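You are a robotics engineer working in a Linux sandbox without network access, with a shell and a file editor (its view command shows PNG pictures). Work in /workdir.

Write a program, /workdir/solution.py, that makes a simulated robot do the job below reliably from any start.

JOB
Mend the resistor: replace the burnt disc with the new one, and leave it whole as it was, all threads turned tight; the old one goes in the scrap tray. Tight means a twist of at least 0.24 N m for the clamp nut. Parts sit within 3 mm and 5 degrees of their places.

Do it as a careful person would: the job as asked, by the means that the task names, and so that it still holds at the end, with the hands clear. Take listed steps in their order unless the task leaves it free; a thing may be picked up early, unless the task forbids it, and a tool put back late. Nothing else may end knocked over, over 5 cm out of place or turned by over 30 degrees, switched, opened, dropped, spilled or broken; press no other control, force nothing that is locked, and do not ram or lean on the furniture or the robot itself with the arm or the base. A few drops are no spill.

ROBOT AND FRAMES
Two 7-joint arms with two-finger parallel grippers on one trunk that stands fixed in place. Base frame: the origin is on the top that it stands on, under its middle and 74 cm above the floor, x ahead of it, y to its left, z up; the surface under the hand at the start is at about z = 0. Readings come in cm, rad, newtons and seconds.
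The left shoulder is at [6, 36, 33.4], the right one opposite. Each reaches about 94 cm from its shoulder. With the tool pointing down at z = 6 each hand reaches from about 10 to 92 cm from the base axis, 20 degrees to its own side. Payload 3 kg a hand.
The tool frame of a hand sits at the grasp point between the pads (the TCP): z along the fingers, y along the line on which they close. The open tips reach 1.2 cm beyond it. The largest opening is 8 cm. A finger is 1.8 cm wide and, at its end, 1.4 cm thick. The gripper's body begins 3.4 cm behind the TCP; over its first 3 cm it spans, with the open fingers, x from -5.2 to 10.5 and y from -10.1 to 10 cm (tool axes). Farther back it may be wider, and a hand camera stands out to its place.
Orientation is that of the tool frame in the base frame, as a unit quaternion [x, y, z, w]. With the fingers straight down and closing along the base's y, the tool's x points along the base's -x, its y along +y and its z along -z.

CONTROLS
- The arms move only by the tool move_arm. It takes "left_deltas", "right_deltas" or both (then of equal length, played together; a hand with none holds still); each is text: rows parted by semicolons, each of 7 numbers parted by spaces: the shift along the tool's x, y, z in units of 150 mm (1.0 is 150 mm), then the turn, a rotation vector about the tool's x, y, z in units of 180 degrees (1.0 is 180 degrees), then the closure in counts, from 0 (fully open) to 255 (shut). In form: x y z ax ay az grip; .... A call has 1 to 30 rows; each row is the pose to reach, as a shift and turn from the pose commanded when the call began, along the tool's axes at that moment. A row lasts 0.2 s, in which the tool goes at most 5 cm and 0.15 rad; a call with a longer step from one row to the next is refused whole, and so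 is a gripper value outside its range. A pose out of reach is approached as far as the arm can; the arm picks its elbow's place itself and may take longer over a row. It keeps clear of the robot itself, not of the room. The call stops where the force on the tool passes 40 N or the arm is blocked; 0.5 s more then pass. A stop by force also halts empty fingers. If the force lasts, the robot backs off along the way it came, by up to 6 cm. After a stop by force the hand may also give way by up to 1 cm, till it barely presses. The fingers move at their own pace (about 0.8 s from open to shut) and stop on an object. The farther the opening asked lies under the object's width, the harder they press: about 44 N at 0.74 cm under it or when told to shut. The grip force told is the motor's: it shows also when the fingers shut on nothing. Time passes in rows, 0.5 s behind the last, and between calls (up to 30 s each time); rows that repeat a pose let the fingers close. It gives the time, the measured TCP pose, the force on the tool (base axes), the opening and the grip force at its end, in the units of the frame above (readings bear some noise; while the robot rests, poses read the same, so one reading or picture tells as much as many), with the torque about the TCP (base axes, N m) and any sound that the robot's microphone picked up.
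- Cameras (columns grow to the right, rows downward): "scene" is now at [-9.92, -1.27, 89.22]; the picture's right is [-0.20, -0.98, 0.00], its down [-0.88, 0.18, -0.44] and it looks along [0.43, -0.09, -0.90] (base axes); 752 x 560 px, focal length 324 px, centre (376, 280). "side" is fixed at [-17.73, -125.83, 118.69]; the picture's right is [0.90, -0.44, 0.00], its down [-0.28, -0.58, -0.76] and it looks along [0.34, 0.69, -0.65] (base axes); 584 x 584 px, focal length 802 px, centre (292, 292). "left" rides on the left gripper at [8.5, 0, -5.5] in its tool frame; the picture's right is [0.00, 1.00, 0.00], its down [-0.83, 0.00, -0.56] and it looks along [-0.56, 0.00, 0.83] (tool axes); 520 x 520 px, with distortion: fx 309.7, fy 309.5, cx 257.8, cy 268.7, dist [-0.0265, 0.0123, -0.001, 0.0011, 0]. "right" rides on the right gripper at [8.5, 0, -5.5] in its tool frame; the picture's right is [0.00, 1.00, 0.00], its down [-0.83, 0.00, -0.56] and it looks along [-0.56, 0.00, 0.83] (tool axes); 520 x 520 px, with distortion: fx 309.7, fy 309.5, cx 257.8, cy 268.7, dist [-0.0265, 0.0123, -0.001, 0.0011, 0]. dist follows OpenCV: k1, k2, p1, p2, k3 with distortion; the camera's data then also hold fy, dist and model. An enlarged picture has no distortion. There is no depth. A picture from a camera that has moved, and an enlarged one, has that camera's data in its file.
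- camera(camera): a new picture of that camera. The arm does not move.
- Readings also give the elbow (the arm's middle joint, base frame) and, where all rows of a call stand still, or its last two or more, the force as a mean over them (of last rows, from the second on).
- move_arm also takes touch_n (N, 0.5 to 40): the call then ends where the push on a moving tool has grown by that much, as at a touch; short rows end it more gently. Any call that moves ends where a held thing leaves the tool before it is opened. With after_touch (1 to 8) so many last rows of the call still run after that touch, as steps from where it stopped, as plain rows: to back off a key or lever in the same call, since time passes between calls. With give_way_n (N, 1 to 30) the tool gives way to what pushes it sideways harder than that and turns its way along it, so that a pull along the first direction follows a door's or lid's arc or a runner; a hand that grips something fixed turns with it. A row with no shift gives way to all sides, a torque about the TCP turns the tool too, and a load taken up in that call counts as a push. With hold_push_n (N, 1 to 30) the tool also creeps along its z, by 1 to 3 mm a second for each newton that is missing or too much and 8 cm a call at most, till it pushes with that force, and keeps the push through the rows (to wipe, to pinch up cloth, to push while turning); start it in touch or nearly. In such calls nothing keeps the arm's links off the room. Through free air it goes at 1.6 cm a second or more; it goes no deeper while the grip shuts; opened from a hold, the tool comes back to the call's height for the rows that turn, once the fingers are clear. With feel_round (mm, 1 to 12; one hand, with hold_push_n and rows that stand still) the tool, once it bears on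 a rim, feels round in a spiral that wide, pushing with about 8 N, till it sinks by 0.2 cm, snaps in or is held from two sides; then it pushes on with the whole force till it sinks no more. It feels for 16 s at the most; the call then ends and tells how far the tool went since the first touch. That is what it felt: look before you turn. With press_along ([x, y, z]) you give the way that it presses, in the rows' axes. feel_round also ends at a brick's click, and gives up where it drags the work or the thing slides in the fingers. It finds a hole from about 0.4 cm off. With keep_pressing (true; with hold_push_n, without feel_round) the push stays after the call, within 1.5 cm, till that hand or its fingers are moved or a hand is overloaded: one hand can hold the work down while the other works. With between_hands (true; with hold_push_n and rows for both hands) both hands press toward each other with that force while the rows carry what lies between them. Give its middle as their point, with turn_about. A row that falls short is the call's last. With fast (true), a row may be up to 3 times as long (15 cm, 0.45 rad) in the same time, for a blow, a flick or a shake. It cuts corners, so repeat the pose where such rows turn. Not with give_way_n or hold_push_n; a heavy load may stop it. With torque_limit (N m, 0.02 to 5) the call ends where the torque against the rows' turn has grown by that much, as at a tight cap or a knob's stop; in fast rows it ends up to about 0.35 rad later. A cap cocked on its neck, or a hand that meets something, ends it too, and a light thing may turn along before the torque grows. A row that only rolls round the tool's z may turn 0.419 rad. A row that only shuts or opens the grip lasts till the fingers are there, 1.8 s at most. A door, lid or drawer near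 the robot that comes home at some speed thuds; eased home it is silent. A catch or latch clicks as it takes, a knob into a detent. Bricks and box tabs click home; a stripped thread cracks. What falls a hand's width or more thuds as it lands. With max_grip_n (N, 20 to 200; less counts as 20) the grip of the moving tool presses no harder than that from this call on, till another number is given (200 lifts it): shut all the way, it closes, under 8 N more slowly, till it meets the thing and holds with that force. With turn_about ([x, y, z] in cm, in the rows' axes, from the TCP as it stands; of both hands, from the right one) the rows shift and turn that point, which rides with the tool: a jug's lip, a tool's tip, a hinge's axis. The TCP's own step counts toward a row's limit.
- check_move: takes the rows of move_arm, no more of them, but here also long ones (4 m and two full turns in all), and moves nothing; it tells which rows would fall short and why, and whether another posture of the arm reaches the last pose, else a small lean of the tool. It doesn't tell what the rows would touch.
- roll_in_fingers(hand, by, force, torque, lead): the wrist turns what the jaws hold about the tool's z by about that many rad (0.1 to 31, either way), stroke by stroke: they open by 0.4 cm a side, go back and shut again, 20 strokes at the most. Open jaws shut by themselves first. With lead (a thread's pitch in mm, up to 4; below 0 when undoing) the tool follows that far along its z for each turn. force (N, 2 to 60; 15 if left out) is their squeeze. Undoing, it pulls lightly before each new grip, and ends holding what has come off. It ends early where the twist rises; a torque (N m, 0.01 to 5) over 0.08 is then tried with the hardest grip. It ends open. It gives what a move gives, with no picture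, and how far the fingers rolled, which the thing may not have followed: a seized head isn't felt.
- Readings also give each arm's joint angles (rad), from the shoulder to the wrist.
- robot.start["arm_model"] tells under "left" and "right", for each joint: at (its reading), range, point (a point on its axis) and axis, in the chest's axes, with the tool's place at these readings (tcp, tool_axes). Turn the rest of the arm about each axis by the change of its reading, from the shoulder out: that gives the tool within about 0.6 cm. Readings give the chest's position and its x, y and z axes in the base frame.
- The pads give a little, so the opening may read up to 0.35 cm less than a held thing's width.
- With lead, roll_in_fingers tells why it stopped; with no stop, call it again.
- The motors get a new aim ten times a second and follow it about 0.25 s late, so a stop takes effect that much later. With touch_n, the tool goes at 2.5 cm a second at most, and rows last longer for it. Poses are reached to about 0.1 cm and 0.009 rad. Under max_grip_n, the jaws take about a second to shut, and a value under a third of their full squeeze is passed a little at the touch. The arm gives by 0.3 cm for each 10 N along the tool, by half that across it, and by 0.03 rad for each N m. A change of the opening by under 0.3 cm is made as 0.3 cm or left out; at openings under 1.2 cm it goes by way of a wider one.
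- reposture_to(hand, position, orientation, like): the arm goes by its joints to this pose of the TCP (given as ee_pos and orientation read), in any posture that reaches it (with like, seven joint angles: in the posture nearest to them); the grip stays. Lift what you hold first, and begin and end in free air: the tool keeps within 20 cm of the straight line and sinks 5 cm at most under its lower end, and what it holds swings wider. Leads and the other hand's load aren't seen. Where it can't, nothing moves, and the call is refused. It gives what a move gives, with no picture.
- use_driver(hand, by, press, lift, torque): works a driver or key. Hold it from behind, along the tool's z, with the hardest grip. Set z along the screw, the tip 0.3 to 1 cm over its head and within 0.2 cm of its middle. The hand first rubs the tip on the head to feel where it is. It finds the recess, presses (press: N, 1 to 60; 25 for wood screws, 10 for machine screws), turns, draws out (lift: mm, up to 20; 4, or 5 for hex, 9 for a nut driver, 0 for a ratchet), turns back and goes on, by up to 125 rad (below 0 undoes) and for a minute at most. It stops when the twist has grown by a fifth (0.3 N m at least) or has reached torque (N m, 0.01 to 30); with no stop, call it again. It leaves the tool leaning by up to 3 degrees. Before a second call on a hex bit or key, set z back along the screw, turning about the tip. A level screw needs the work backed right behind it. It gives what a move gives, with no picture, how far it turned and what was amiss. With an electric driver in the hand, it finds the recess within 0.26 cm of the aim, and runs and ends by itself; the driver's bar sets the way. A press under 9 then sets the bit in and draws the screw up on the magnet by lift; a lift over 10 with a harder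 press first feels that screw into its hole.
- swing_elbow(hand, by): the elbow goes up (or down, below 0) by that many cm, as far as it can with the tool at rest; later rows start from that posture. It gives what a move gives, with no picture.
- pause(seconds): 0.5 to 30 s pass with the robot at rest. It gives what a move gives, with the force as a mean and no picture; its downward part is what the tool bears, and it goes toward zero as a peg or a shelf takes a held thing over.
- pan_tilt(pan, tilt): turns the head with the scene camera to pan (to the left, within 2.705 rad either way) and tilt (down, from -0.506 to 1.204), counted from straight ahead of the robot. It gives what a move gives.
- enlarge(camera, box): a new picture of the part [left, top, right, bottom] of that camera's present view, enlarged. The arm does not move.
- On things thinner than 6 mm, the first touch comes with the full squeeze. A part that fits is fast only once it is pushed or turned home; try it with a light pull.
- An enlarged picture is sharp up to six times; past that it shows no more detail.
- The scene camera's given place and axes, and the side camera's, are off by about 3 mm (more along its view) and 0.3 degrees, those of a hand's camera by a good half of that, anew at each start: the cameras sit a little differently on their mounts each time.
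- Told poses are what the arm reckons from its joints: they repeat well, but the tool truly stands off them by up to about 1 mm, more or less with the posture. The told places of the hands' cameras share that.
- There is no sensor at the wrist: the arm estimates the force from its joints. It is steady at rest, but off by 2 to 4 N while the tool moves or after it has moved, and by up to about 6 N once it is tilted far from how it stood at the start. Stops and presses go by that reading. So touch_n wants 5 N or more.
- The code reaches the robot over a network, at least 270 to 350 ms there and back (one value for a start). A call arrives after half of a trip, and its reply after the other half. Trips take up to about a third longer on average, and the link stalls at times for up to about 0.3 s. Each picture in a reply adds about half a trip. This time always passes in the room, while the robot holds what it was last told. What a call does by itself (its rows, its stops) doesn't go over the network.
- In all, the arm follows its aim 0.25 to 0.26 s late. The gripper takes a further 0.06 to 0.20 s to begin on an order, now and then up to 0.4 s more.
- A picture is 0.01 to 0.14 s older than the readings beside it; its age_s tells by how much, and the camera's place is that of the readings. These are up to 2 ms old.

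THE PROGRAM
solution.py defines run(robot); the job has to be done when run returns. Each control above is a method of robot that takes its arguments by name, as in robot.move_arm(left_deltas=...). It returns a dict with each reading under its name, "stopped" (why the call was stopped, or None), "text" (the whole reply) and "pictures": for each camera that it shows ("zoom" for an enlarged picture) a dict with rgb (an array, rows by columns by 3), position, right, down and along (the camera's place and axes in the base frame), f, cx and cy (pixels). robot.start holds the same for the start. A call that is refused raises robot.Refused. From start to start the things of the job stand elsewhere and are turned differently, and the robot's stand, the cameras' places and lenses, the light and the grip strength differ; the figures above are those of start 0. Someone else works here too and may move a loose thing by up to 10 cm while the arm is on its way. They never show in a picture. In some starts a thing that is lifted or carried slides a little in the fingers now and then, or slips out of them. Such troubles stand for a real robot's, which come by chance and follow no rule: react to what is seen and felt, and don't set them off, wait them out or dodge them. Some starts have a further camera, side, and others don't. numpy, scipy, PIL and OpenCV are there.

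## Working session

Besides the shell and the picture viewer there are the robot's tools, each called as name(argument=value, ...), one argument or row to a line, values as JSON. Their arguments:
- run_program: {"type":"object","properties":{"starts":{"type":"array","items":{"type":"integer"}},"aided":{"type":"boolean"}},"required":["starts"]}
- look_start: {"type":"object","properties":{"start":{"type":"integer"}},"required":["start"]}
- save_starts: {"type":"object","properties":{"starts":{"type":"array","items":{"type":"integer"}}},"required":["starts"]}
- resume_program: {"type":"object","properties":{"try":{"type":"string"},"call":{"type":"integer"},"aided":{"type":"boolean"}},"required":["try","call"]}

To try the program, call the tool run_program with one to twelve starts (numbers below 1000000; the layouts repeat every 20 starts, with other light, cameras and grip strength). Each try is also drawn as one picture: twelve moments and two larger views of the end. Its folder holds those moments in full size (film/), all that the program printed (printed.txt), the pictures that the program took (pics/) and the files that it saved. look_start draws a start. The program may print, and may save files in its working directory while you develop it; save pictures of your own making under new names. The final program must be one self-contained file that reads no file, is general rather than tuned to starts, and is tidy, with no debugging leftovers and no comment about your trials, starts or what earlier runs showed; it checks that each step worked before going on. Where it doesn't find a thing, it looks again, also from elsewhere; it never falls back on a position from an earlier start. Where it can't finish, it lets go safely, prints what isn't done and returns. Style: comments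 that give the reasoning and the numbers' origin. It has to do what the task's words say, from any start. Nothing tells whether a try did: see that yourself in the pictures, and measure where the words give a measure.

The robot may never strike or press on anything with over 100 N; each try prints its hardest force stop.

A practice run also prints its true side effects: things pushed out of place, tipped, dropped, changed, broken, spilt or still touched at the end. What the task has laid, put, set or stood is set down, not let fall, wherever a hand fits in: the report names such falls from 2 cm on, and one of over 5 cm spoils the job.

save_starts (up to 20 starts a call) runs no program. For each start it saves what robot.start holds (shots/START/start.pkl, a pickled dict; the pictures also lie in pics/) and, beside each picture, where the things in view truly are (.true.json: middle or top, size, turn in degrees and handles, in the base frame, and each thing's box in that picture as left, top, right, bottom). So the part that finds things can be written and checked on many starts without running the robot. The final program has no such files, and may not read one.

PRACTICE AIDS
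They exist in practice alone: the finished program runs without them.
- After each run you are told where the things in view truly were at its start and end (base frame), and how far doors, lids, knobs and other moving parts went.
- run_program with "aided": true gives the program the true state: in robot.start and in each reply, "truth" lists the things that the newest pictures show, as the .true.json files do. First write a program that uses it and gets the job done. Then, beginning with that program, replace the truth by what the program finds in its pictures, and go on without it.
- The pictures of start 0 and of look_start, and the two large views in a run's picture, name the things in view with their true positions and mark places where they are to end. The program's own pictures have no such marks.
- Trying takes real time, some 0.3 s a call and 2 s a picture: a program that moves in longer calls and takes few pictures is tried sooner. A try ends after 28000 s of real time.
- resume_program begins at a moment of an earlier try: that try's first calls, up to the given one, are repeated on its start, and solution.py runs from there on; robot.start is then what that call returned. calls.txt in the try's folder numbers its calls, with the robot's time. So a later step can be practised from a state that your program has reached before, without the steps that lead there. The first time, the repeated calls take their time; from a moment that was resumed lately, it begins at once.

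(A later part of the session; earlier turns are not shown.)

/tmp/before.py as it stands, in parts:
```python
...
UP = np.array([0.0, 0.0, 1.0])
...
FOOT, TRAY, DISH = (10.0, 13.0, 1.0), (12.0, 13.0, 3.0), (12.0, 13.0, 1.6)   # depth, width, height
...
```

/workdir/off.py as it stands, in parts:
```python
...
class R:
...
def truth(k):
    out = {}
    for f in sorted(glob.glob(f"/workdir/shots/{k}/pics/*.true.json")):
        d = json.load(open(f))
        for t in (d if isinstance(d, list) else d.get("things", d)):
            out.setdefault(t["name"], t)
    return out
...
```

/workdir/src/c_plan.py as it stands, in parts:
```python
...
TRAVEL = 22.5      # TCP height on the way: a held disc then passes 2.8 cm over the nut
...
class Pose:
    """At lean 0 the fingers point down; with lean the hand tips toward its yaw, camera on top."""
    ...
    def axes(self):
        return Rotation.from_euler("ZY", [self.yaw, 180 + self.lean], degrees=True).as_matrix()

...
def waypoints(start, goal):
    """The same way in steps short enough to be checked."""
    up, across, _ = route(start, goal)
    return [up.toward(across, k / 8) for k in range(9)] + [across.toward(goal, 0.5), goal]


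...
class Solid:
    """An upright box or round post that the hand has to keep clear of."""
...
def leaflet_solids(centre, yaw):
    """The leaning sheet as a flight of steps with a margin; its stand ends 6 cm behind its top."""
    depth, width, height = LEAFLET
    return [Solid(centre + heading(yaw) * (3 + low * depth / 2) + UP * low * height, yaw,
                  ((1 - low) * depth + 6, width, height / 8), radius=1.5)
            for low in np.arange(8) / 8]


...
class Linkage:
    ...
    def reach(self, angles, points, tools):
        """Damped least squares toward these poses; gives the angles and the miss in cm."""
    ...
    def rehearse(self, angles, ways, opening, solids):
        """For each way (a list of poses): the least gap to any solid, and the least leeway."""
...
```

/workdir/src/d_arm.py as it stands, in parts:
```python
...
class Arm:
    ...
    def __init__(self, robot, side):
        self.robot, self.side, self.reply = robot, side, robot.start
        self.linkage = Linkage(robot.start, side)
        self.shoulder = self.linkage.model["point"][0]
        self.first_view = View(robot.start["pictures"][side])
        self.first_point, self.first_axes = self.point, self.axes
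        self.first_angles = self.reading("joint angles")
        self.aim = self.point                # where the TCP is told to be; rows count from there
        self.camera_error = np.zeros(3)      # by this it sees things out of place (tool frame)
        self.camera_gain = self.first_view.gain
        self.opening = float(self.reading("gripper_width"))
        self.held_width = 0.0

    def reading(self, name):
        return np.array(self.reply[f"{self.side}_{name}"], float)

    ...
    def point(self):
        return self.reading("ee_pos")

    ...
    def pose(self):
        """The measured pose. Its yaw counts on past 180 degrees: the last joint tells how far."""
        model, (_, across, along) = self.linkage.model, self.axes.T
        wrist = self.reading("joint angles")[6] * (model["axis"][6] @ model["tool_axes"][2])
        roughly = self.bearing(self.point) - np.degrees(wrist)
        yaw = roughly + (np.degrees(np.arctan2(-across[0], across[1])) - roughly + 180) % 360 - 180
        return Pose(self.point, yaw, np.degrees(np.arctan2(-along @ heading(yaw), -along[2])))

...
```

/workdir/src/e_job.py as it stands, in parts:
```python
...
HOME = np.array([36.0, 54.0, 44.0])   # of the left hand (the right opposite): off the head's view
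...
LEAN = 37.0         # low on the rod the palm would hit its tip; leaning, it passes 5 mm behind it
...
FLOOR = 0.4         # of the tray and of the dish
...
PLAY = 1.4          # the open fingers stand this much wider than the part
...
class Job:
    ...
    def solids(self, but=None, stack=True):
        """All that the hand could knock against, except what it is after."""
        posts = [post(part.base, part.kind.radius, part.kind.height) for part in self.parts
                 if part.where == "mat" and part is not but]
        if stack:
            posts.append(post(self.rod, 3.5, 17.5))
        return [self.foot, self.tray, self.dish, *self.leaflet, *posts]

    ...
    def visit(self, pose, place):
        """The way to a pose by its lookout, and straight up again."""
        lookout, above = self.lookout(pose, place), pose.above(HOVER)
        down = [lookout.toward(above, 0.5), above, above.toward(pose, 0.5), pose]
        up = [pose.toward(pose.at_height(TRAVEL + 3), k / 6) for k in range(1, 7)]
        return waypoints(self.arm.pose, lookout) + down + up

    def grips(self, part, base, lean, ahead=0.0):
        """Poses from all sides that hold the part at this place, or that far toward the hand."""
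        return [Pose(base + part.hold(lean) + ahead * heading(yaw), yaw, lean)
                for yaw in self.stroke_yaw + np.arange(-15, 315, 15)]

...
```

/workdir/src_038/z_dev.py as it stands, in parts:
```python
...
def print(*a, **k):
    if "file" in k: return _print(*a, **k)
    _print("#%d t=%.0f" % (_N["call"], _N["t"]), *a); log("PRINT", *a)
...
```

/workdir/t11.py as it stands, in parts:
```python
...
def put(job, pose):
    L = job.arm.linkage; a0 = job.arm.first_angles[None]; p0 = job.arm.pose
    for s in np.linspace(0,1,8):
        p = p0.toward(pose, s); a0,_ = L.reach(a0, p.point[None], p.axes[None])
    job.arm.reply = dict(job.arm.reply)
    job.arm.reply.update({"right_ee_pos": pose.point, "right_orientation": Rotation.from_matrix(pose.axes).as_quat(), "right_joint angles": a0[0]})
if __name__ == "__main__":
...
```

run_program(
  starts=[100,101,102,103,104,105,106,107,108,109],
  aided=false,
)

```text
start 100: the program ran to its end; ended at 607 s after 349 calls; force stops 0; side effects: none; picture: runs/039_start100/film.png
truly, at the start (base frame, cm): blue disc middle [31.0, -5.5, 6.1], turned -90.0 degrees; cooling fin middle [31.0, -5.5, 7.9], turned -90.0 degrees; new disc middle [33.5, 28.3, 1.5], turned 18.0 degrees; cooling fin middle [31.0, -5.5, 11.5], turned -90.0 degrees; blue disc middle [31.0, -5.5, 13.3], turned -90.0 degrees; brass pressure plate middle [31.0, -5.5, 15.0], turned -90.0 degrees; clamp nut middle [31.0, -5.5, 16.5], turned -90.0 degrees; burnt disc middle [31.0, -5.5, 9.7], turned -90.0 degrees; pulse scrap top [33.0, -34.5, 0.4], turned -90.0 degrees; leaflet middle [58.9, -15.3, 13.3], turned -86.0 degrees; scrap tray middle [33.0, -34.5, 1.5], turned -90.0 degrees
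truly, at the end (base frame, cm): blue disc middle [31.0, -5.5, 6.1], turned -90.0 degrees; cooling fin middle [31.0, -5.5, 7.9], turned -90.0 degrees; new disc middle [31.1, -5.5, 9.7], turned 18.0 degrees; cooling fin middle [31.0, -5.5, 11.5], turned 47.0 degrees; blue disc middle [31.0, -5.5, 13.3], turned -95.0 degrees; brass pressure plate middle [31.0, -5.5, 15.0], turned 52.0 degrees; clamp nut middle [31.0, -5.5, 16.5], turned -154.0 degrees; burnt disc middle [32.9, -34.4, 1.5], turned -164.0 degrees; pulse scrap top [33.0, -34.5, 0.4], turned -90.0 degrees
Setback: the upper fin is not where it was.
The resistor is mended, and the burnt disc is in the scrap tray.

start 101: the program ran to its end; ended at 636 s after 351 calls; force stops 0; side effects: none; picture: runs/039_start101/film.png
truly, at the start (base frame, cm): blue disc middle [31.0, -10.5, 6.1], turned -90.0 degrees; cooling fin middle [31.0, -10.5, 7.9], turned -90.0 degrees; new disc middle [20.8, 7.2, 1.5], turned -10.0 degrees; cooling fin middle [31.0, -10.5, 11.5], turned -90.0 degrees; blue disc middle [31.0, -10.5, 13.3], turned -90.0 degrees; brass pressure plate middle [31.0, -10.5, 15.0], turned -90.0 degrees; clamp nut middle [31.0, -10.5, 16.5], turned -90.0 degrees; burnt disc middle [31.0, -10.5, 9.7], turned -90.0 degrees; pulse scrap top [33.0, -39.5, 0.4], turned -90.0 degrees; leaflet middle [54.8, -6.7, 13.3], turned -91.0 degrees; scrap tray middle [33.0, -39.5, 1.5], turned -90.0 degrees; resistor foot middle [31.0, -10.5, 8.5], turned -90.0 degrees
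truly, at the end (base frame, cm): blue disc middle [30.9, -10.4, 6.1], turned -92.0 degrees; cooling fin middle [30.9, -10.4, 7.9], turned -92.0 degrees; new disc middle [30.9, -10.4, 9.7], turned -12.0 degrees; cooling fin middle [30.8, -10.4, 11.5], turned -152.0 degrees; blue disc middle [30.9, -10.5, 13.3], turned 13.0 degrees; brass pressure plate middle [30.8, -10.4, 15.0], turned -92.0 degrees; clamp nut middle [30.9, -10.4, 16.5], turned -102.0 degrees; burnt disc middle [32.9, -39.5, 1.5], turned -90.0 degrees; pulse scrap top [33.0, -39.5, 0.4], turned -90.0 degrees
The resistor is mended, and the burnt disc is in the scrap tray.

start 102: the program ran to its end; ended at 628 s after 340 calls; force stops 0; side effects: none; picture: runs/039_start102/film.png
truly, at the start (base frame, cm): blue disc middle [26.0, -5.5, 6.1], turned -90.0 degrees; cooling fin middle [26.0, -5.5, 7.9], turned -90.0 degrees; new disc middle [19.2, 22.8, 1.5], turned 30.0 degrees; cooling fin middle [26.0, -5.5, 11.5], turned -90.0 degrees; blue disc middle [26.0, -5.5, 13.3], turned -90.0 degrees; brass pressure plate middle [26.0, -5.5, 15.0], turned -90.0 degrees; clamp nut middle [26.0, -5.5, 16.5], turned -90.0 degrees; burnt disc middle [26.0, -5.5, 9.7], turned -90.0 degrees; pulse scrap top [28.0, -34.5, 0.4], turned -90.0 degrees; leaflet middle [52.5, -15.7, 13.3], turned -76.0 degrees; scrap tray middle [28.0, -34.5, 1.5], turned -90.0 degrees
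truly, at the end (base frame, cm): blue disc middle [26.0, -5.5, 6.1], turned -90.0 degrees; cooling fin middle [26.0, -5.5, 7.9], turned -90.0 degrees; new disc middle [26.0, -5.5, 9.7], turned 29.0 degrees; cooling fin middle [26.0, -5.5, 11.5], turned 102.0 degrees; blue disc middle [26.0, -5.5, 13.3], turned -90.0 degrees; brass pressure plate middle [26.0, -5.4, 15.0], turned 43.0 degrees; clamp nut middle [26.0, -5.5, 16.5], turned -136.0 degrees; burnt disc middle [27.8, -34.3, 1.5], turned -165.0 degrees; pulse scrap top [28.0, -34.5, 0.4], turned -90.0 degrees
The resistor is mended, and the burnt disc is in the scrap tray.

start 103: the program ran to its end; ended at 573 s after 338 calls; force stops 0; side effects: none; picture: runs/039_start103/film.png
truly, at the start (base frame, cm): blue disc middle [31.0, -5.5, 6.1], turned -90.0 degrees; cooling fin middle [31.0, -5.5, 7.9], turned -90.0 degrees; new disc middle [22.0, 13.3, 1.5], turned -30.0 degrees; cooling fin middle [31.0, -5.5, 11.5], turned -90.0 degrees; blue disc middle [31.0, -5.5, 13.3], turned -90.0 degrees; brass pressure plate middle [31.0, -5.5, 15.0], turned -90.0 degrees; clamp nut middle [31.0, -5.5, 16.5], turned -90.0 degrees; burnt disc middle [31.0, -5.5, 9.7], turned -90.0 degrees; pulse scrap top [33.0, -34.5, 0.4], turned -90.0 degrees; leaflet middle [56.2, -4.7, 13.3], turned -94.0 degrees; scrap tray middle [33.0, -34.5, 1.5], turned -90.0 degrees
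truly, at the end (base frame, cm): blue disc middle [31.0, -5.5, 6.1], turned -91.0 degrees; cooling fin middle [31.0, -5.5, 7.9], turned -91.0 degrees; new disc middle [31.0, -5.5, 9.7], turned -30.0 degrees; cooling fin middle [31.0, -5.5, 11.5], turned 49.0 degrees; blue disc middle [31.0, -5.5, 13.3], turned -89.0 degrees; brass pressure plate middle [31.0, -5.4, 15.0], turned -4.0 degrees; clamp nut middle [31.0, -5.5, 16.5], turned -90.0 degrees; burnt disc middle [32.9, -34.3, 1.5], turned -104.0 degrees; pulse scrap top [33.0, -34.5, 0.4], turned -90.0 degrees
Setback: the arm fell short of a pose.
The resistor is mended, and the burnt disc is in the scrap tray.

start 104: the program ran to its end; ended at 642 s after 361 calls; force stops 0; side effects: none; picture: runs/039_start104/film.png
truly, at the start (base frame, cm): blue disc middle [31.0, -0.5, 6.1], turned -90.0 degrees; cooling fin middle [31.0, -0.5, 7.9], turned -90.0 degrees; new disc middle [26.2, 24.8, 1.5], turned -33.0 degrees; cooling fin middle [31.0, -0.5, 11.5], turned -90.0 degrees; blue disc middle [31.0, -0.5, 13.3], turned -90.0 degrees; brass pressure plate middle [31.0, -0.5, 15.0], turned -90.0 degrees; clamp nut middle [31.0, -0.5, 16.5], turned -90.0 degrees; burnt disc middle [31.0, -0.5, 9.7], turned -90.0 degrees; pulse scrap top [33.0, -29.5, 0.4], turned -90.0 degrees; leaflet middle [55.8, 1.8, 13.3], turned -86.0 degrees; scrap tray middle [33.0, -29.5, 1.5], turned -90.0 degrees; spares dish middle [26.2, 24.8, 0.8], turned -123.0 degrees; resistor foot middle [31.0, -0.5, 8.5], turned -90.0 degrees
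truly, at the end (base frame, cm): blue disc middle [31.0, -0.5, 6.1], turned -91.0 degrees; cooling fin middle [31.0, -0.5, 7.9], turned -91.0 degrees; new disc middle [31.0, -0.5, 9.7], turned -35.0 degrees; cooling fin middle [31.0, -0.5, 11.5], turned 56.0 degrees; blue disc middle [31.0, -0.5, 13.3], turned 135.0 degrees; brass pressure plate middle [31.0, -0.5, 15.0], turned -63.0 degrees; clamp nut middle [31.0, -0.5, 16.5], turned 120.0 degrees; burnt disc middle [32.8, -30.5, 1.5], turned -179.0 degrees; pulse scrap top [33.0, -29.5, 0.4], turned -90.0 degrees
Setback: the part slipped out of the fingers.
The resistor is mended, and the burnt disc is in the scrap tray.

start 105: the program ran to its end; ended at 690 s after 375 calls; force stops 0; side effects: none; picture: runs/039_start105/film.png
truly, at the start (base frame, cm): blue disc middle [31.0, -0.5, 6.1], turned -90.0 degrees; cooling fin middle [31.0, -0.5, 7.9], turned -90.0 degrees; new disc middle [27.9, 29.7, 1.5], turned 11.0 degrees; cooling fin middle [31.0, -0.5, 11.5], turned -90.0 degrees; blue disc middle [31.0, -0.5, 13.3], turned -90.0 degrees; brass pressure plate middle [31.0, -0.5, 15.0], turned -90.0 degrees; clamp nut middle [31.0, -0.5, 16.5], turned -90.0 degrees; burnt disc middle [31.0, -0.5, 9.7], turned -90.0 degrees; pulse scrap top [33.0, -29.5, 0.4], turned -90.0 degrees; leaflet middle [57.2, -1.4, 13.3], turned -79.0 degrees; scrap tray middle [33.0, -29.5, 1.5], turned -90.0 degrees
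truly, at the end (base frame, cm): blue disc middle [31.0, -0.5, 6.1], turned -91.0 degrees; cooling fin middle [31.0, -0.5, 7.9], turned -91.0 degrees; new disc middle [31.1, -0.5, 9.7], turned 7.0 degrees; cooling fin middle [31.0, -0.5, 11.5], turned -142.0 degrees; blue disc middle [31.0, -0.5, 13.3], turned -90.0 degrees; brass pressure plate middle [31.0, -0.5, 15.0], turned -75.0 degrees; clamp nut middle [31.1, -0.5, 16.5], turned 146.0 degrees; burnt disc middle [33.1, -29.6, 1.5], turned -150.0 degrees; pulse scrap top [33.0, -29.5, 0.4], turned -90.0 degrees
Setback: the part slipped out of the fingers.
Setback: the part slipped out of the fingers.
Setback: the upper fin did not go on the rod.
The resistor is mended, and the burnt disc is in the scrap tray.

start 106: the program ran to its end; ended at 552 s after 322 calls; force stops 0; side effects: none; picture: runs/039_start106/film.png
truly, at the start (base frame, cm): blue disc middle [31.0, 4.5, 6.1], turned -90.0 degrees; cooling fin middle [31.0, 4.5, 7.9], turned -90.0 degrees; new disc middle [42.2, 25.6, 1.5], turned 34.0 degrees; cooling fin middle [31.0, 4.5, 11.5], turned -90.0 degrees; blue disc middle [31.0, 4.5, 13.3], turned -90.0 degrees; brass pressure plate middle [31.0, 4.5, 15.0], turned -90.0 degrees; clamp nut middle [31.0, 4.5, 16.5], turned -90.0 degrees; burnt disc middle [31.0, 4.5, 9.7], turned -90.0 degrees; pulse scrap top [33.0, -24.5, 0.4], turned -90.0 degrees; spares dish middle [42.2, 25.6, 0.8], turned -56.0 degrees; leaflet middle [55.5, -7.3, 13.3], turned -97.0 degrees; resistor foot middle [31.0, 4.5, 8.5], turned -90.0 degrees
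truly, at the end (base frame, cm): blue disc middle [31.1, 4.5, 6.1], turned -90.0 degrees; cooling fin middle [31.1, 4.5, 7.9], turned -90.0 degrees; new disc middle [31.1, 4.5, 9.7], turned 50.0 degrees; cooling fin middle [31.1, 4.5, 11.5], turned 46.0 degrees; blue disc middle [31.1, 4.5, 13.3], turned -59.0 degrees; brass pressure plate middle [31.1, 4.5, 15.0], turned 16.0 degrees; clamp nut middle [31.1, 4.5, 16.5], turned -104.0 degrees; burnt disc middle [32.6, -24.6, 1.5], turned 150.0 degrees; pulse scrap top [33.0, -24.5, 0.4], turned -90.0 degrees
The resistor is mended, and the burnt disc is in the scrap tray.

start 107: the program ran to its end; ended at 563 s after 334 calls; force stops 0; side effects: none; picture: runs/039_start107/film.png
truly, at the start (base frame, cm): blue disc middle [26.0, -0.5, 6.1], turned -90.0 degrees; cooling fin middle [26.0, -0.5, 7.9], turned -90.0 degrees; new disc middle [23.2, 16.5, 1.5], turned -25.0 degrees; cooling fin middle [26.0, -0.5, 11.5], turned -90.0 degrees; blue disc middle [26.0, -0.5, 13.3], turned -90.0 degrees; brass pressure plate middle [26.0, -0.5, 15.0], turned -90.0 degrees; clamp nut middle [26.0, -0.5, 16.5], turned -90.0 degrees; burnt disc middle [26.0, -0.5, 9.7], turned -90.0 degrees; pulse scrap top [28.0, -29.5, 0.4], turned -90.0 degrees; leaflet middle [51.6, -3.3, 13.3], turned -105.0 degrees
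truly, at the end (base frame, cm): blue disc middle [26.1, -0.5, 6.1], turned -91.0 degrees; cooling fin middle [26.1, -0.5, 7.9], turned -91.0 degrees; new disc middle [26.1, -0.4, 9.7], turned -26.0 degrees; cooling fin middle [26.1, -0.5, 11.5], turned -92.0 degrees; blue disc middle [26.1, -0.5, 13.3], turned -76.0 degrees; brass pressure plate middle [26.1, -0.4, 15.0], turned -116.0 degrees; clamp nut middle [26.1, -0.5, 16.5], turned 163.0 degrees; burnt disc middle [27.7, -29.7, 1.5], turned 164.0 degrees; pulse scrap top [28.0, -29.5, 0.4], turned -90.0 degrees
The resistor is mended, and the burnt disc is in the scrap tray.

start 108: the program ran to its end; ended at 594 s after 344 calls; force stops 0; side effects: none; picture: runs/039_start108/film.png
truly, at the start (base frame, cm): blue disc middle [26.0, 4.5, 6.1], turned -90.0 degrees; cooling fin middle [26.0, 4.5, 7.9], turned -90.0 degrees; new disc middle [25.9, 23.1, 1.5], turned 12.0 degrees; cooling fin middle [26.0, 4.5, 11.5], turned -90.0 degrees; blue disc middle [26.0, 4.5, 13.3], turned -90.0 degrees; brass pressure plate middle [26.0, 4.5, 15.0], turned -90.0 degrees; clamp nut middle [26.0, 4.5, 16.5], turned -90.0 degrees; burnt disc middle [26.0, 4.5, 9.7], turned -90.0 degrees; pulse scrap top [28.0, -24.5, 0.4], turned -90.0 degrees; leaflet middle [56.3, 3.8, 13.3], turned -93.0 degrees
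truly, at the end (base frame, cm): blue disc middle [25.9, 4.6, 6.1], turned -90.0 degrees; cooling fin middle [25.9, 4.6, 7.9], turned -90.0 degrees; new disc middle [25.9, 4.5, 9.7], turned 12.0 degrees; cooling fin middle [25.9, 4.6, 11.5], turned -121.0 degrees; blue disc middle [25.9, 4.5, 13.3], turned -75.0 degrees; brass pressure plate middle [25.9, 4.5, 15.0], turned -91.0 degrees; clamp nut middle [26.0, 4.5, 16.5], turned 131.0 degrees; burnt disc middle [29.2, -24.4, 1.5], turned -75.0 degrees; pulse scrap top [28.0, -24.5, 0.4], turned -90.0 degrees
Setback: the fingers did not get round the upper fin.
The resistor is mended, and the burnt disc is in the scrap tray.

start 109: the program ran to its end; ended at 373 s after 236 calls; force stops 0; side effects: none; picture: runs/039_start109/film.png
truly, at the start (base frame, cm): blue disc middle [26.0, -0.5, 6.1], turned -90.0 degrees; cooling fin middle [26.0, -0.5, 7.9], turned -90.0 degrees; new disc middle [26.5, 19.7, 1.5], turned -20.0 degrees; cooling fin middle [26.0, -0.5, 11.5], turned -90.0 degrees; blue disc middle [26.0, -0.5, 13.3], turned -90.0 degrees; brass pressure plate middle [26.0, -0.5, 15.0], turned -90.0 degrees; clamp nut middle [26.0, -0.5, 16.5], turned -90.0 degrees; burnt disc middle [26.0, -0.5, 9.7], turned -90.0 degrees; pulse scrap top [28.0, -29.5, 0.4], turned -90.0 degrees; leaflet middle [49.9, -11.1, 13.3], turned -89.0 degrees
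truly, at the end (base frame, cm): blue disc middle [26.0, -0.5, 6.1], turned -90.0 degrees; cooling fin middle [26.0, -0.5, 7.9], turned -90.0 degrees; new disc middle [26.1, -0.5, 9.7], turned -23.0 degrees; cooling fin middle [56.0, 20.5, 0.7], turned -90.0 degrees; blue disc middle [50.0, 29.5, 1.1], turned -90.0 degrees; brass pressure plate middle [44.0, 23.5, 0.6], turned -103.0 degrees; clamp nut middle [38.1, 29.5, 1.0], turned 53.0 degrees; burnt disc middle [27.7, -29.8, 1.5], turned -179.0 degrees; pulse scrap top [28.0, -29.5, 0.4], turned -90.0 degrees
Setback: the hand cannot get at the upper fin.
Setback: the hand cannot get at the upper fin.
Setback: the hand cannot get at the upper fin.
Setback: the hand cannot get at the upper fin.
Setback: the hand cannot get at the upper fin.
Setback: the hand cannot get at the upper fin.
Setback: the hand cannot get at the upper fin.
Setback: the hand cannot get at the upper fin.
Stopped: a step failed 8 times. Not done: the upper fin is not on the rod; the top disc is not on the rod; the pressure plate is not on the rod; the clamp nut is not on the rod; the nut is not known to be tight.
```

View /workdir/runs/039_start109/film.png

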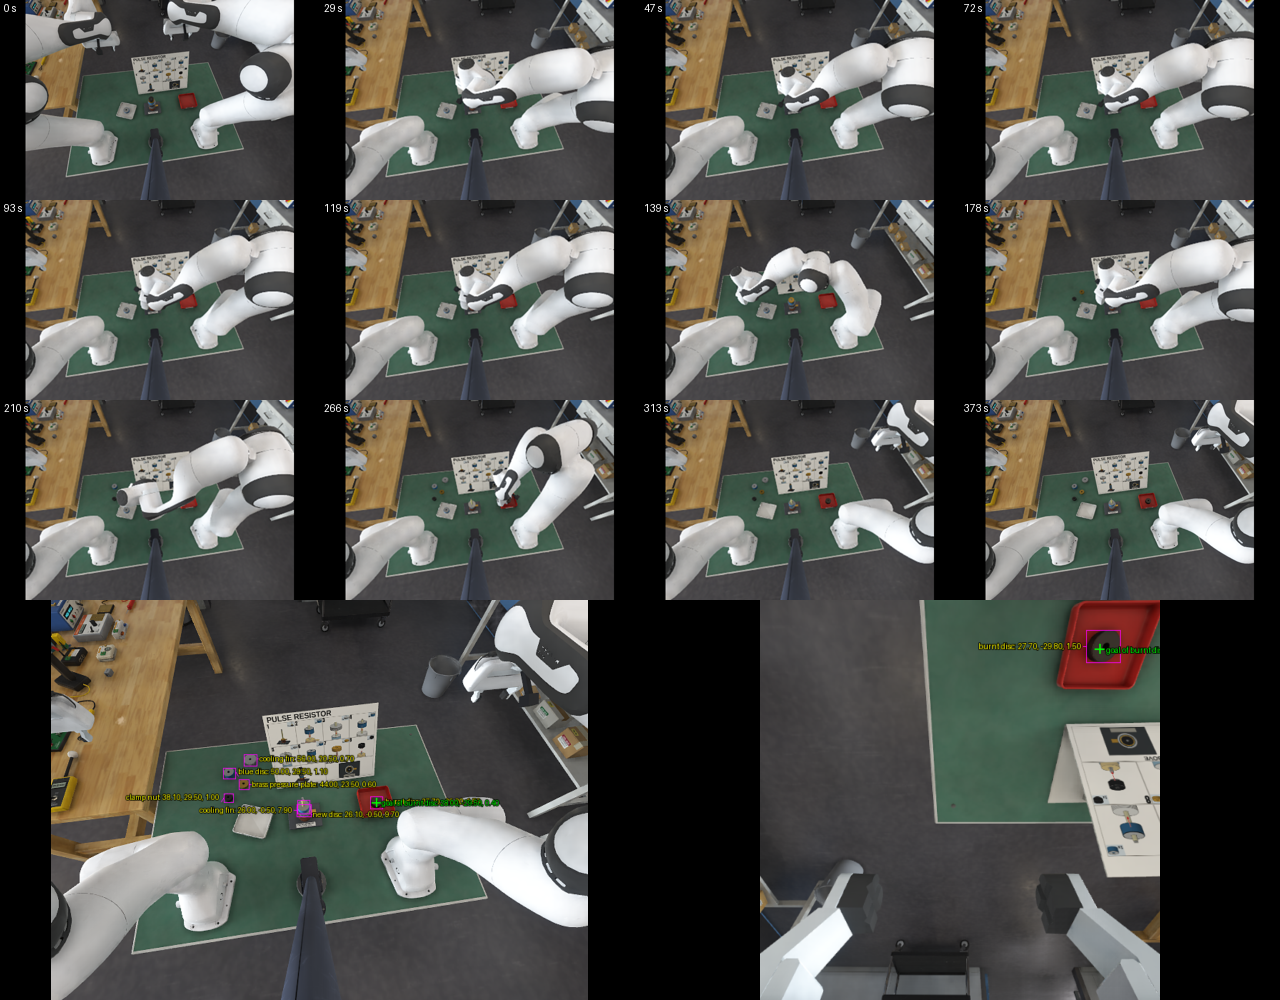

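```bash
cd /workdir && ls runs/039_start109 | head -20; cut -c1-170 runs/039_start109/calls.txt | sed -n '100,240p'
```

```text
calls.txt
film
film.png
pics
printed.txt
solution.py
100 178.2 s move_arm
101 178.5 s enlarge
102 179.2 s check_move
103 180.7 s move_arm
104 181.0 s enlarge
105 182.3 s move_arm
106 186.4 s move_arm
107 188.3 s move_arm
108 191.3 s move_arm
109 193.1 s check_move
110 196.8 s move_arm
111 197.1 s enlarge
112 198.4 s move_arm
113 200.4 s move_arm
114 202.3 s move_arm
115 203.6 s move_arm
116 205.0 s move_arm
117 205.3 s enlarge
118 206.0 s check_move
119 210.3 s move_arm
120 210.7 s enlarge
121 211.9 s move_arm
122 216.9 s move_arm
123 218.8 s move_arm
124 222.5 s move_arm
125 224.4 s check_move
126 228.2 s move_arm
127 228.5 s enlarge
128 230.2 s move_arm
129 232.1 s move_arm
130 234.6 s move_arm
131 235.8 s move_arm
132 237.0 s move_arm
133 237.3 s enlarge
134 238.0 s check_move
135 241.6 s move_arm
136 242.0 s enlarge
137 242.7 s check_move
138 244.1 s move_arm
139 244.4 s enlarge
140 245.7 s move_arm
141 251.3 s move_arm
142 253.3 s move_arm
143 257.8 s move_arm
144 258.5 s check_move
145 262.1 s move_arm
146 262.4 s enlarge
147 264.5 s move_arm
148 266.4 s move_arm
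149 268.6 s move_arm
150 269.8 s move_arm
151 271.0 s move_arm
152 271.3 s enlarge
153 272.0 s check_move
154 276.4 s move_arm
155 276.7 s enlarge
156 278.0 s move_arm
157 281.6 s move_arm
158 283.5 s move_arm
159 283.9 s check_move
160 286.7 s move_arm
161 287.0 s enlarge
162 287.5 s enlarge
163 289.0 s move_arm
164 290.0 s move_arm
165 294.4 s move_arm
166 295.8 s move_arm
167 297.0 s move_arm
168 298.4 s move_arm
169 298.8 s enlarge
170 300.7 s move_arm
171 301.0 s check_move
172 305.1 s move_arm
173 306.3 s reposture_to
174 306.6 s enlarge
175 308.3 s check_move
176 309.7 s move_arm
177 310.8 s reposture_to
178 311.1 s enlarge
179 313.0 s move_arm
180 313.4 s check_move
181 314.8 s move_arm
182 315.8 s reposture_to
183 316.2 s enlarge
184 317.9 s check_move
185 319.3 s move_arm
186 320.3 s reposture_to
187 320.6 s enlarge
188 322.5 s move_arm
189 322.8 s check_move
190 324.2 s move_arm
191 325.2 s reposture_to
192 325.5 s enlarge
193 327.2 s check_move
194 328.6 s move_arm
195 329.8 s reposture_to
196 330.1 s enlarge
197 331.9 s move_arm
198 332.3 s check_move
199 333.8 s move_arm
200 334.8 s reposture_to
201 335.1 s enlarge
202 336.9 s check_move
203 338.3 s move_arm
204 339.4 s reposture_to
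205 339.6 s enlarge
206 341.5 s move_arm
207 341.8 s check_move
208 343.2 s move_arm
209 344.3 s reposture_to
210 344.6 s enlarge
211 346.3 s check_move
212 347.7 s move_arm
213 348.8 s reposture_to
214 349.1 s enlarge
215 351.0 s move_arm
216 351.3 s check_move
217 352.7 s move_arm
218 353.8 s reposture_to
219 354.1 s enlarge
220 355.8 s check_move
221 357.3 s move_arm
222 358.3 s reposture_to
223 358.6 s enlarge
224 360.5 s move_arm
225 360.8 s check_move
226 362.3 s move_arm
227 363.4 s reposture_to
228 363.7 s enlarge
229 365.2 s check_move
230 366.8 s move_arm
231 367.9 s reposture_to
232 368.2 s enlarge
233 370.2 s move_arm
234 370.5 s check_move
235 372.0 s move_arm
236 373.0 s reposture_to
```

```bash
cd /workdir && cat off.py; echo ------; cat t_mc3.py; echo -----; cat t_mc.py; echo ----; cat src/t_fake.py; ls runs/039_start109/pics | head -80; ls shots | head -50
```

```text
import pickle, json, numpy as np, glob
src = "".join(open(f"/workdir/src/{n}.py").read() for n in ("a_head","b_vision","c_plan","d_arm","e_job"))
exec(src)
np.set_printoptions(precision=2, suppress=True, linewidth=220)
class R:
    Refused = Exception
    def __init__(s, k): s.start = pickle.load(open(f"/workdir/shots/{k}/start.pkl","rb"))
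def truth(k):
    out = {}
    for f in sorted(glob.glob(f"/workdir/shots/{k}/pics/*.true.json")):
        d = json.load(open(f))
        for t in (d if isinstance(d, list) else d.get("things", d)):
            out.setdefault(t["name"], t)
    return out
if __name__ == "__main__":
    print(truth(11))
------
from off import *
import re, sys, time
rng=np.random.default_rng(1)
for k in range(int(sys.argv[1]),20,2):
    r=R(k); job=Job(r); T=truth(k)
    def place(n):
        t=T[n]; return np.array([*t["centre"][:2],0.]), t["yaw"]+90
    job.rod=np.array([*T["clamp nut"]["centre"][:2],0.]); job.foot=Solid(job.rod,0,FOOT)
    job.tray=Solid(job.rod+[2,-29,0],0,TRAY,hollow=True)
    nd=np.array([*T["new disc"]["centre"][:2],0.]); job.dish=Solid(nd,T["spares dish"]["yaw"]+90 if "spares dish" in T else 0,DISH,hollow=True)
    job.leaflet=leaflet_solids(*place("leaflet")); job.new_disc.base=nd+FLOOR*UP
    arm=job.arm
    def can_follow(poses):
        p=min(poses,key=lambda q:q.point[2]); balls=hand_balls(6.8); c=p.point+balls[:,:3]@p.axes.T
        return all((np.hypot(c[:,0]-x,c[:,1]-y)-balls[:,3]).min()>rr for x,y,rr in ((0,0,4),(6,36,11),(6,-36,9)))
    arm.can_follow=can_follow
    parked=job.stack[::-1][:4]; out=[]
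    for part in parked:
        part.where="hand"; part.lean=LEAN if part.kind is FIN else 0.0
        pose=job.free_spot(part,part.lean); part.where,part.base="mat",flat(pose.point)
    first=[str(p.base[:2].round(0)) for p in parked]
    nd_ok=bool(job.best_of(job.grips(job.new_disc,job.new_disc.base,LEAN),job.new_disc,"mat"))
    job.new_disc.where="rod"
    for part in parked[::-1]:
        need=part.lean; part.where="hand"; part.lean=LEAN-need; job.bad_spots=[part.base+[3,3,0]]; t=time.process_time()
        try: out.append("%s %.0fs"%(job.free_spot(part,need).point[:2].round(0),time.process_time()-t))
        except Setback: out.append("NONE")
        part.where="rod"
    print(k,job.rod[:2],nd_ok,*first,'|',*out,flush=True)
-----
from off import *
import re, sys, time
rng=np.random.default_rng(0)
import time as _t
def ok_zone(p):
    return np.hypot(p[0]-6,p[1]-36)>17.5 and np.hypot(p[0]-6,p[1]+36)>16 and np.hypot(p[0],p[1])>7
tot=bad=0; why={}
for k in range(int(sys.argv[1]),20,2):
    r=R(k); job=Job(r); T=truth(k)
    def place(n):
        t=T[n]; return np.array([*t["centre"][:2],0.]), t["yaw"]+90
    try:
        job.rod=np.array([*T["clamp nut"]["centre"][:2],0.]); job.foot=Solid(job.rod,0,FOOT)
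        job.tray=Solid(job.rod+[2,-29,0],0,TRAY,hollow=True)
        nd=np.array([*T["new disc"]["centre"][:2],0.]); job.dish=Solid(nd,T["spares dish"]["yaw"]+90 if "spares dish" in T else 0,DISH,hollow=True)
        job.leaflet=leaflet_solids(*place("leaflet")); job.new_disc.base=nd+FLOOR*UP
    except KeyError as e: print(k,'missing',e); continue
    arm=job.arm
    def can_follow(poses):
        p=min(poses,key=lambda q:q.point[2]); balls=hand_balls(6.8); c=p.point+balls[:,:3]@p.axes.T
        return all((np.hypot(c[:,0]-x,c[:,1]-y)-balls[:,3]).min()>rr for x,y,rr in ((0,0,4),(6,36,11),(6,-36,9)))
    arm.can_follow=can_follow
    parked=job.stack[::-1][:4]; out=[]
    for part in parked:
        part.where="hand"; part.lean=LEAN if part.kind is FIN else 0.0
        pose=job.free_spot(part); part.where,part.base="mat",flat(pose.point)
    job.new_disc.where="rod"
    for part in parked[::-1]:
        home=part.base; n=b=0
        for _ in range(60):
            if n==12: break
            p=home+rng.uniform(6,10)*heading(rng.uniform(0,360))
            if min(Solid(s.centre,s.yaw,s.size,s.radius).level_gap(p) for s in job.solids(but=part) if s.centre[2]<1)<part.kind.radius+0.5: continue
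            n+=1; part.base=p
            good=ok_zone(p) and (job.best_of(job.grips(part,p,LEAN),part,"mat") or job.best_of(job.grips(part,p,0.0),part,"mat") or job.best_of(job.grips(part,p,LEAN/2),part,"mat"))
            if not good:
                b+=1; w="zone" if not ok_zone(p) else "far" if np.hypot(p[0]-6,p[1]+36)>76 else "solids"; why[w]=why.get(w,0)+1
        part.where="rod"; tot+=n; bad+=b; out.append("%s %d/%d"%(home[:2].round(0),b,n))
    print(k,job.rod[:2],nd[:2].round(0),*out,flush=True)
print(bad,tot,why)
----

def fake_arm(robot, opening):
    arm = Arm.__new__(Arm)
    arm.robot, arm.side, arm.reply = robot, "right", robot.start
    arm.opening, arm.held_width = opening, 0.0; arm.aim = arm.point
    class L: model = dict(point=np.array([[6, -36, 0.]]), axis=np.array([[0, 0, -1.]] * 7), tool_axes=np.array([[0, 0, -1.]] * 3))
    arm.linkage = L; arm.shoulder = L.model["point"][0]; arm.first_angles = np.array([0.012, -0.342, 0.003, 2.292, -0.002, 1.192, 0.016])
    return arm
def yaws(arm):
    T = arm.reply.get("truth") or []
    return [[t["yaw"] for t in T if t["name"] == n and abs(t["centre"][2] - z) < 0.5][:1] for n, z in (("clamp nut", 16.5), ("blue disc", 6.1))]
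def fake_job(robot, opening, rod):
    job = Job.__new__(Job); job.robot = robot; job.arm = fake_arm(robot, opening)
    job.stack = [Part(n, k) for n, k in (("a", DISC), ("b", FIN), ("c", DISC), ("d", FIN), ("e", DISC), ("f", PLATE), ("clamp nut", NUT))]
    job.nut = job.stack[-1]; job.parts = list(job.stack); job.rod = np.array(rod)
    return job
000_left.json
000_left.png
000_right.json
000_right.png
000_scene.json
000_scene.png
000_side.json
000_side.png
006_zoom.json
006_zoom.png
009_zoom.json
009_zoom.png
011_zoom.json
011_zoom.png
015_zoom.json
015_zoom.png
017_zoom.json
017_zoom.png
031_zoom.json
031_zoom.png
039_zoom.json
039_zoom.png
048_zoom.json
048_zoom.png
058_zoom.json
058_zoom.png
066_zoom.json
066_zoom.png
075_zoom.json
075_zoom.png
084_zoom.json
084_zoom.png
097_zoom.json
097_zoom.png
104_zoom.json
104_zoom.png
107_zoom.json
107_zoom.png
115_zoom.json
115_zoom.png
122_zoom.json
122_zoom.png
126_zoom.json
126_zoom.png
129_zoom.json
129_zoom.png
137_zoom.json
137_zoom.png
144_zoom.json
144_zoom.png
148_zoom.json
148_zoom.png
156_zoom.json
156_zoom.png
163_zoom.json
163_zoom.png
166_zoom.json
166_zoom.png
169_zoom.json
169_zoom.png
177_zoom.json
177_zoom.png
184_zoom.json
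184_zoom.png
187_zoom.json
187_zoom.png
194_zoom.json
194_zoom.png
195_zoom.json
195_zoom.png
203_zoom.json
203_zoom.png
208_zoom.json
208_zoom.png
212_zoom.json
212_zoom.png
218_zoom.json
218_zoom.png
222_zoom.json
222_zoom.png
0
1
10
11
12
13
14
15
16
17
18
19
2
3
4
5
6
7
8
9
```

```bash
cd /workdir && for s in 103 105 108; do echo == $s; cat runs/039_start$s/printed.txt; grep -n -E "reposture" runs/039_start$s/calls.txt | head -20; done
```

```text
== 103
Setback: the arm fell short of a pose.
The resistor is mended, and the burnt disc is in the scrap tray.
4:4 7.2 s reposture_to
134:134 244.2 s reposture_to
338:338 572.8 s reposture_to
== 105
Setback: the part slipped out of the fingers.
Setback: the part slipped out of the fingers.
Setback: the upper fin did not go on the rod.
The resistor is mended, and the burnt disc is in the scrap tray.
4:4 8.9 s reposture_to
128:128 231.9 s reposture_to
196:196 355.3 s reposture_to
200:200 359.9 s reposture_to
226:226 427.7 s reposture_to
375:375 690.2 s reposture_to
== 108
Setback: the fingers did not get round the upper fin.
The resistor is mended, and the burnt disc is in the scrap tray.
4:4 7.6 s reposture_to
126:126 228.1 s reposture_to
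344:344 593.5 s reposture_to
```

```bash
cd /workdir && cat > t_109.py <<'E'
from off import *
k=9
r=R(k); job=Job(r); T=truth(k)
def place(n):
    t=T[n]; return np.array([*t["centre"][:2],0.]), t["yaw"]+90
job.rod=np.array([*T["clamp nut"]["centre"][:2],0.]); job.foot=Solid(job.rod,0,FOOT)
job.tray=Solid(job.rod+[2,-29,0],0,TRAY,hollow=True)
nd=np.array([*T["new disc"]["centre"][:2],0.]); job.dish=Solid(nd,T["spares dish"]["yaw"]+90 if "spares dish" in T else 0,DISH,hollow=True)
print(place("leaflet"))
job.leaflet=leaflet_solids(*place("leaflet")); job.new_disc.base=nd+FLOOR*UP
arm=job.arm
for part,p in zip(job.stack[::-1][:4],[(38.1,29.5),(44,23.5),(50,29.5),(56,20.5)]):
    part.where,part.base="mat",np.array([*p,0.])
job.new_disc.where="rod"
fin=job.stack[3]
def put(pose):
    ang=np.array([arm.first_angles])
    for q in waypoints(arm.pose,pose):
        ang,miss=arm.linkage.reach(ang,q.point[None],q.axes[None])
    arm.reply=dict(arm.reply); arm.reply["right_joint angles"]=ang[0]; arm.reply["right_ee_pos"]=pose.point; arm.reply["right_orientation"]=Rotation.from_matrix(pose.axes).as_quat()
for start in [Pose(job.rod+UP*TRAVEL,y,LEAN) for y in (-30,30,90,150,200)]+[Pose(HOME*[1,-1,1],0.)]:
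    put(start)
    for lean in (LEAN,0):
        poses=job.grips(fin,fin.base,lean)
        ways=[job.visit(p,"mat") for p in poses]
        gap,lee=arm.linkage.rehearse(arm.reading("joint angles"),ways,fin.width+PLAY,job.solids(fin))
        gap2,lee2=arm.linkage.rehearse(arm.reading("joint angles"),ways,fin.width+PLAY,[s for s in job.solids(fin) if not any(s is l for l in job.leaflet)])
        print(start.yaw,lean,gap.round(1)); print('   no leaflet',gap2.round(1)); print('   lee',lee.round(2))
print([round(p.yaw) for p in poses])
E
python3 t_109.py
```

```text
(array([ 49.9, -11.1,   0. ]), 1.0)
-30 37.0 [-8.6 -9.3 -9.6 -9.6 -8.5 -7.1 -4.8 -2.5 -2.1 -1.7 -1.7 -2.1 -0.9 -0.6  0.3 -1.  -3.6 -5.5 -7.8 -8.4 -8.2 -8.4]
   no leaflet [ 3.8  3.8  3.8  3.8  3.8  3.8  2.3  1.3  0.4 -0.1 -0.1  0.6  1.   1.   0.3 -0.1 -0.1  1.   1.1  1.5  2.4  3.2]
   lee [ 0.47  0.47  0.35 -1.   -1.   -1.   -1.   -1.   -1.   -1.   -1.   -1.   -1.    0.47  0.47  0.47  0.47  0.47  0.47  0.47  0.47  0.36]
-30 0 [-3.4 -4.  -4.3 -4.5 -4.6 -4.7 -4.7 -4.7 -4.7 -4.7 -4.8 -4.8 -4.8 -4.8 -4.8 -4.8 -4.9 -4.9 -5.  -5.3 -5.8 -6.5]
   no leaflet [3.1 3.2 3.7 3.8 3.6 2.7 2.6 2.6 3.  3.5 3.8 3.8 3.8 3.8 3.8 3.7 3.3 2.7 2.6 2.6 3.  3.9]
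   lee [0.27 0.47 0.47 0.47 0.47 0.47 0.47 0.47 0.47 0.47 0.47 0.47 0.47 0.47 0.47 0.47 0.47 0.47 0.47 0.47 0.4  0.19]
30 37.0 [-8.6 -9.3 -9.6 -9.6 -8.6 -6.9 -4.8 -2.6 -1.9 -1.8 -0.9 -0.1  1.   1.   0.3 -1.  -3.6 -5.4 -7.8 -8.5 -8.2 -8.4]
   no leaflet [ 3.9  3.9  3.9  3.9  3.9  3.8  2.3  1.3  0.4 -0.1 -0.1  0.6  1.   1.   0.3 -0.1 -0.1  1.   1.1  1.5  2.4  3.2]
   lee [ 0.65  0.55  0.35 -1.   -1.   -1.   -1.   -1.   -1.   -1.   -1.   -1.   -1.    0.47  0.61  0.69  0.73  0.74  0.71  0.49  0.48  0.35]
30 0 [-3.4 -4.  -4.3 -4.5 -4.6 -4.6 -4.7 -4.7 -4.7 -4.7 -4.7 -4.7 -4.8 -4.8 -4.8 -4.8 -4.8 -4.9 -5.  -5.3 -5.8 -6.5]
   no leaflet [3.1 3.2 3.7 3.9 3.6 2.7 2.6 2.6 3.  3.5 3.9 3.9 3.9 3.9 3.9 3.7 3.3 2.7 2.6 2.6 3.  3.9]
   lee [0.27 0.5  0.63 0.63 0.63 0.63 0.63 0.63 0.63 0.63 0.63 0.63 0.63 0.63 0.63 0.63 0.63 0.63 0.63 0.62 0.4  0.18]
90 37.0 [-8.6 -9.3 -9.6 -9.7 -8.7 -6.9 -4.8 -2.7 -0.8 -0.1 -0.1  0.6  1.   1.   0.3 -1.  -3.6 -5.4 -7.7 -8.7 -8.2 -8.4]
   no leaflet [ 3.9  3.8  3.8  3.8  3.8  3.8  2.3  1.3  0.4 -0.1 -0.1  0.6  1.   1.   0.3 -0.1 -0.1  1.   1.1  1.5  2.4  3.2]
   lee [ 0.65  0.55  0.35 -1.   -1.   -1.   -1.   -1.   -1.   -1.   -1.   -1.   -1.    0.47  0.61  0.69  0.73  0.74  0.7   0.48  0.48  0.34]
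90 0 [-3.4 -4.  -4.3 -4.5 -4.6 -4.6 -4.6 -4.7 -4.7 -4.7 -4.7 -4.7 -4.7 -4.7 -4.8 -4.8 -4.8 -4.8 -5.  -5.2 -5.8 -6.5]
   no leaflet [3.1 3.2 3.7 3.8 3.6 2.7 2.6 2.6 3.  3.5 3.8 3.8 3.8 3.8 3.8 3.7 3.3 2.7 2.6 2.6 3.  3.8]
   lee [0.28 0.5  0.63 0.63 0.63 0.63 0.63 0.63 0.63 0.63 0.63 0.63 0.63 0.63 0.63 0.63 0.63 0.63 0.63 0.62 0.39 0.17]
150 37.0 [-8.6 -9.3 -9.6 -9.6 -8.6 -7.1 -4.8 -2.5 -0.7 -0.1 -0.1  0.6  1.   1.   0.3 -1.  -3.6 -5.4 -7.7 -8.8 -8.2 -8.4]
   no leaflet [ 3.8  3.8  3.8  3.8  3.8  3.8  2.3  1.3  0.4 -0.1 -0.1  0.6  1.   1.   0.3 -0.1 -0.1  1.   1.1  1.5  2.4  3.2]
   lee [ 0.47  0.47  0.35 -1.   -1.   -1.   -1.   -1.   -1.   -1.   -1.   -1.   -1.    0.47  0.47  0.47  0.47  0.47  0.47  0.47  0.47  0.35]
150 0 [-3.4 -3.9 -4.3 -4.5 -4.6 -4.6 -4.6 -4.6 -4.7 -4.7 -4.7 -4.7 -4.7 -4.7 -4.7 -4.7 -4.7 -4.8 -4.9 -5.2 -5.8 -6.5]
   no leaflet [3.1 3.2 3.7 3.8 3.6 2.7 2.6 2.6 3.  3.5 3.8 3.8 3.8 3.8 3.8 3.7 3.3 2.7 2.6 2.6 3.  3.8]
   lee [0.28 0.47 0.47 0.47 0.47 0.47 0.47 0.47 0.47 0.47 0.47 0.47 0.47 0.47 0.47 0.47 0.47 0.47 0.47 0.47 0.37 0.16]
200 37.0 [-8.6 -9.3 -9.6 -9.6 -8.6 -7.  -4.8 -2.9 -0.3 -0.1 -0.1  0.6  1.   1.   0.3 -1.  -3.6 -5.4 -7.7 -8.9 -8.2 -8.4]
   no leaflet [ 3.8  3.8  3.8  3.8  3.9  3.8  2.3  1.3  0.4 -0.1 -0.1  0.6  1.   1.   0.3 -0.1 -0.1  1.   1.1  1.5  2.4  3.2]
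   lee [ 0.21  0.21  0.21 -1.   -1.   -1.   -1.   -1.   -1.   -1.   -1.   -1.   -1.    0.21  0.21  0.21  0.21  0.21  0.21  0.21  0.21  0.21]
200 0 [-3.4 -3.9 -4.3 -4.5 -4.5 -4.6 -4.6 -4.6 -4.6 -4.6 -4.7 -4.7 -4.7 -4.7 -4.7 -4.7 -4.7 -4.8 -4.9 -5.2 -5.7 -6.5]
   no leaflet [3.1 3.2 3.7 3.8 3.6 2.7 2.6 2.6 3.  3.5 3.9 3.9 3.9 3.9 3.9 3.7 3.3 2.7 2.6 2.6 3.  3.9]
   lee [0.21 0.21 0.21 0.21 0.21 0.21 0.21 0.21 0.21 0.21 0.21 0.21 0.21 0.21 0.21 0.21 0.21 0.21 0.21 0.21 0.21 0.17]
0.0 37.0 [-8.6 -9.6 -9.4 -5.6 -1.3 -2.2 -2.5 -2.5 -2.5 -2.5 -2.3 -1.3 -0.4  0.2  0.2 -1.1 -3.6 -4.  -2.8 -5.1 -4.5 -6.1]
   no leaflet [ 2.6  4.8  6.4  5.4  4.5  3.8  2.3  1.3  0.4 -0.1 -0.1  0.6  1.   1.   0.3 -0.1 -0.1  1.   1.1  1.5 -0.3 -0.3]
   lee [-1. -1. -1. -1. -1. -1. -1. -1. -1. -1. -1. -1. -1. -1. -1. -1. -1. -1. -1. -1. -1. -1.]
0.0 0 [-1.2 -1.3 -1.3 -1.3 -1.3 -2.3 -2.5 -5.2 -2.5 -2.5 -5.2 -5.2 -5.1 -5.  -1.3 -1.1 -1.2 -1.2 -1.6 -2.5 -2.5 -2.5]
   no leaflet [2.  2.  2.  2.  2.  2.  2.  2.6 0.8 0.5 3.9 4.6 5.  5.  1.  2.2 2.  1.9 1.8 1.8 1.9 1.9]
   lee [-1. -1. -1. -1. -1. -1. -1. -1. -1. -1. -1. -1. -1. -1. -1. -1. -1. -1. -1. -1. -1. -1.]
[-60, -45, -30, -15, 0, 15, 30, 45, 60, 75, 90, 105, 120, 135, 150, 165, 180, 195, 210, 225, 240, 255]
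```

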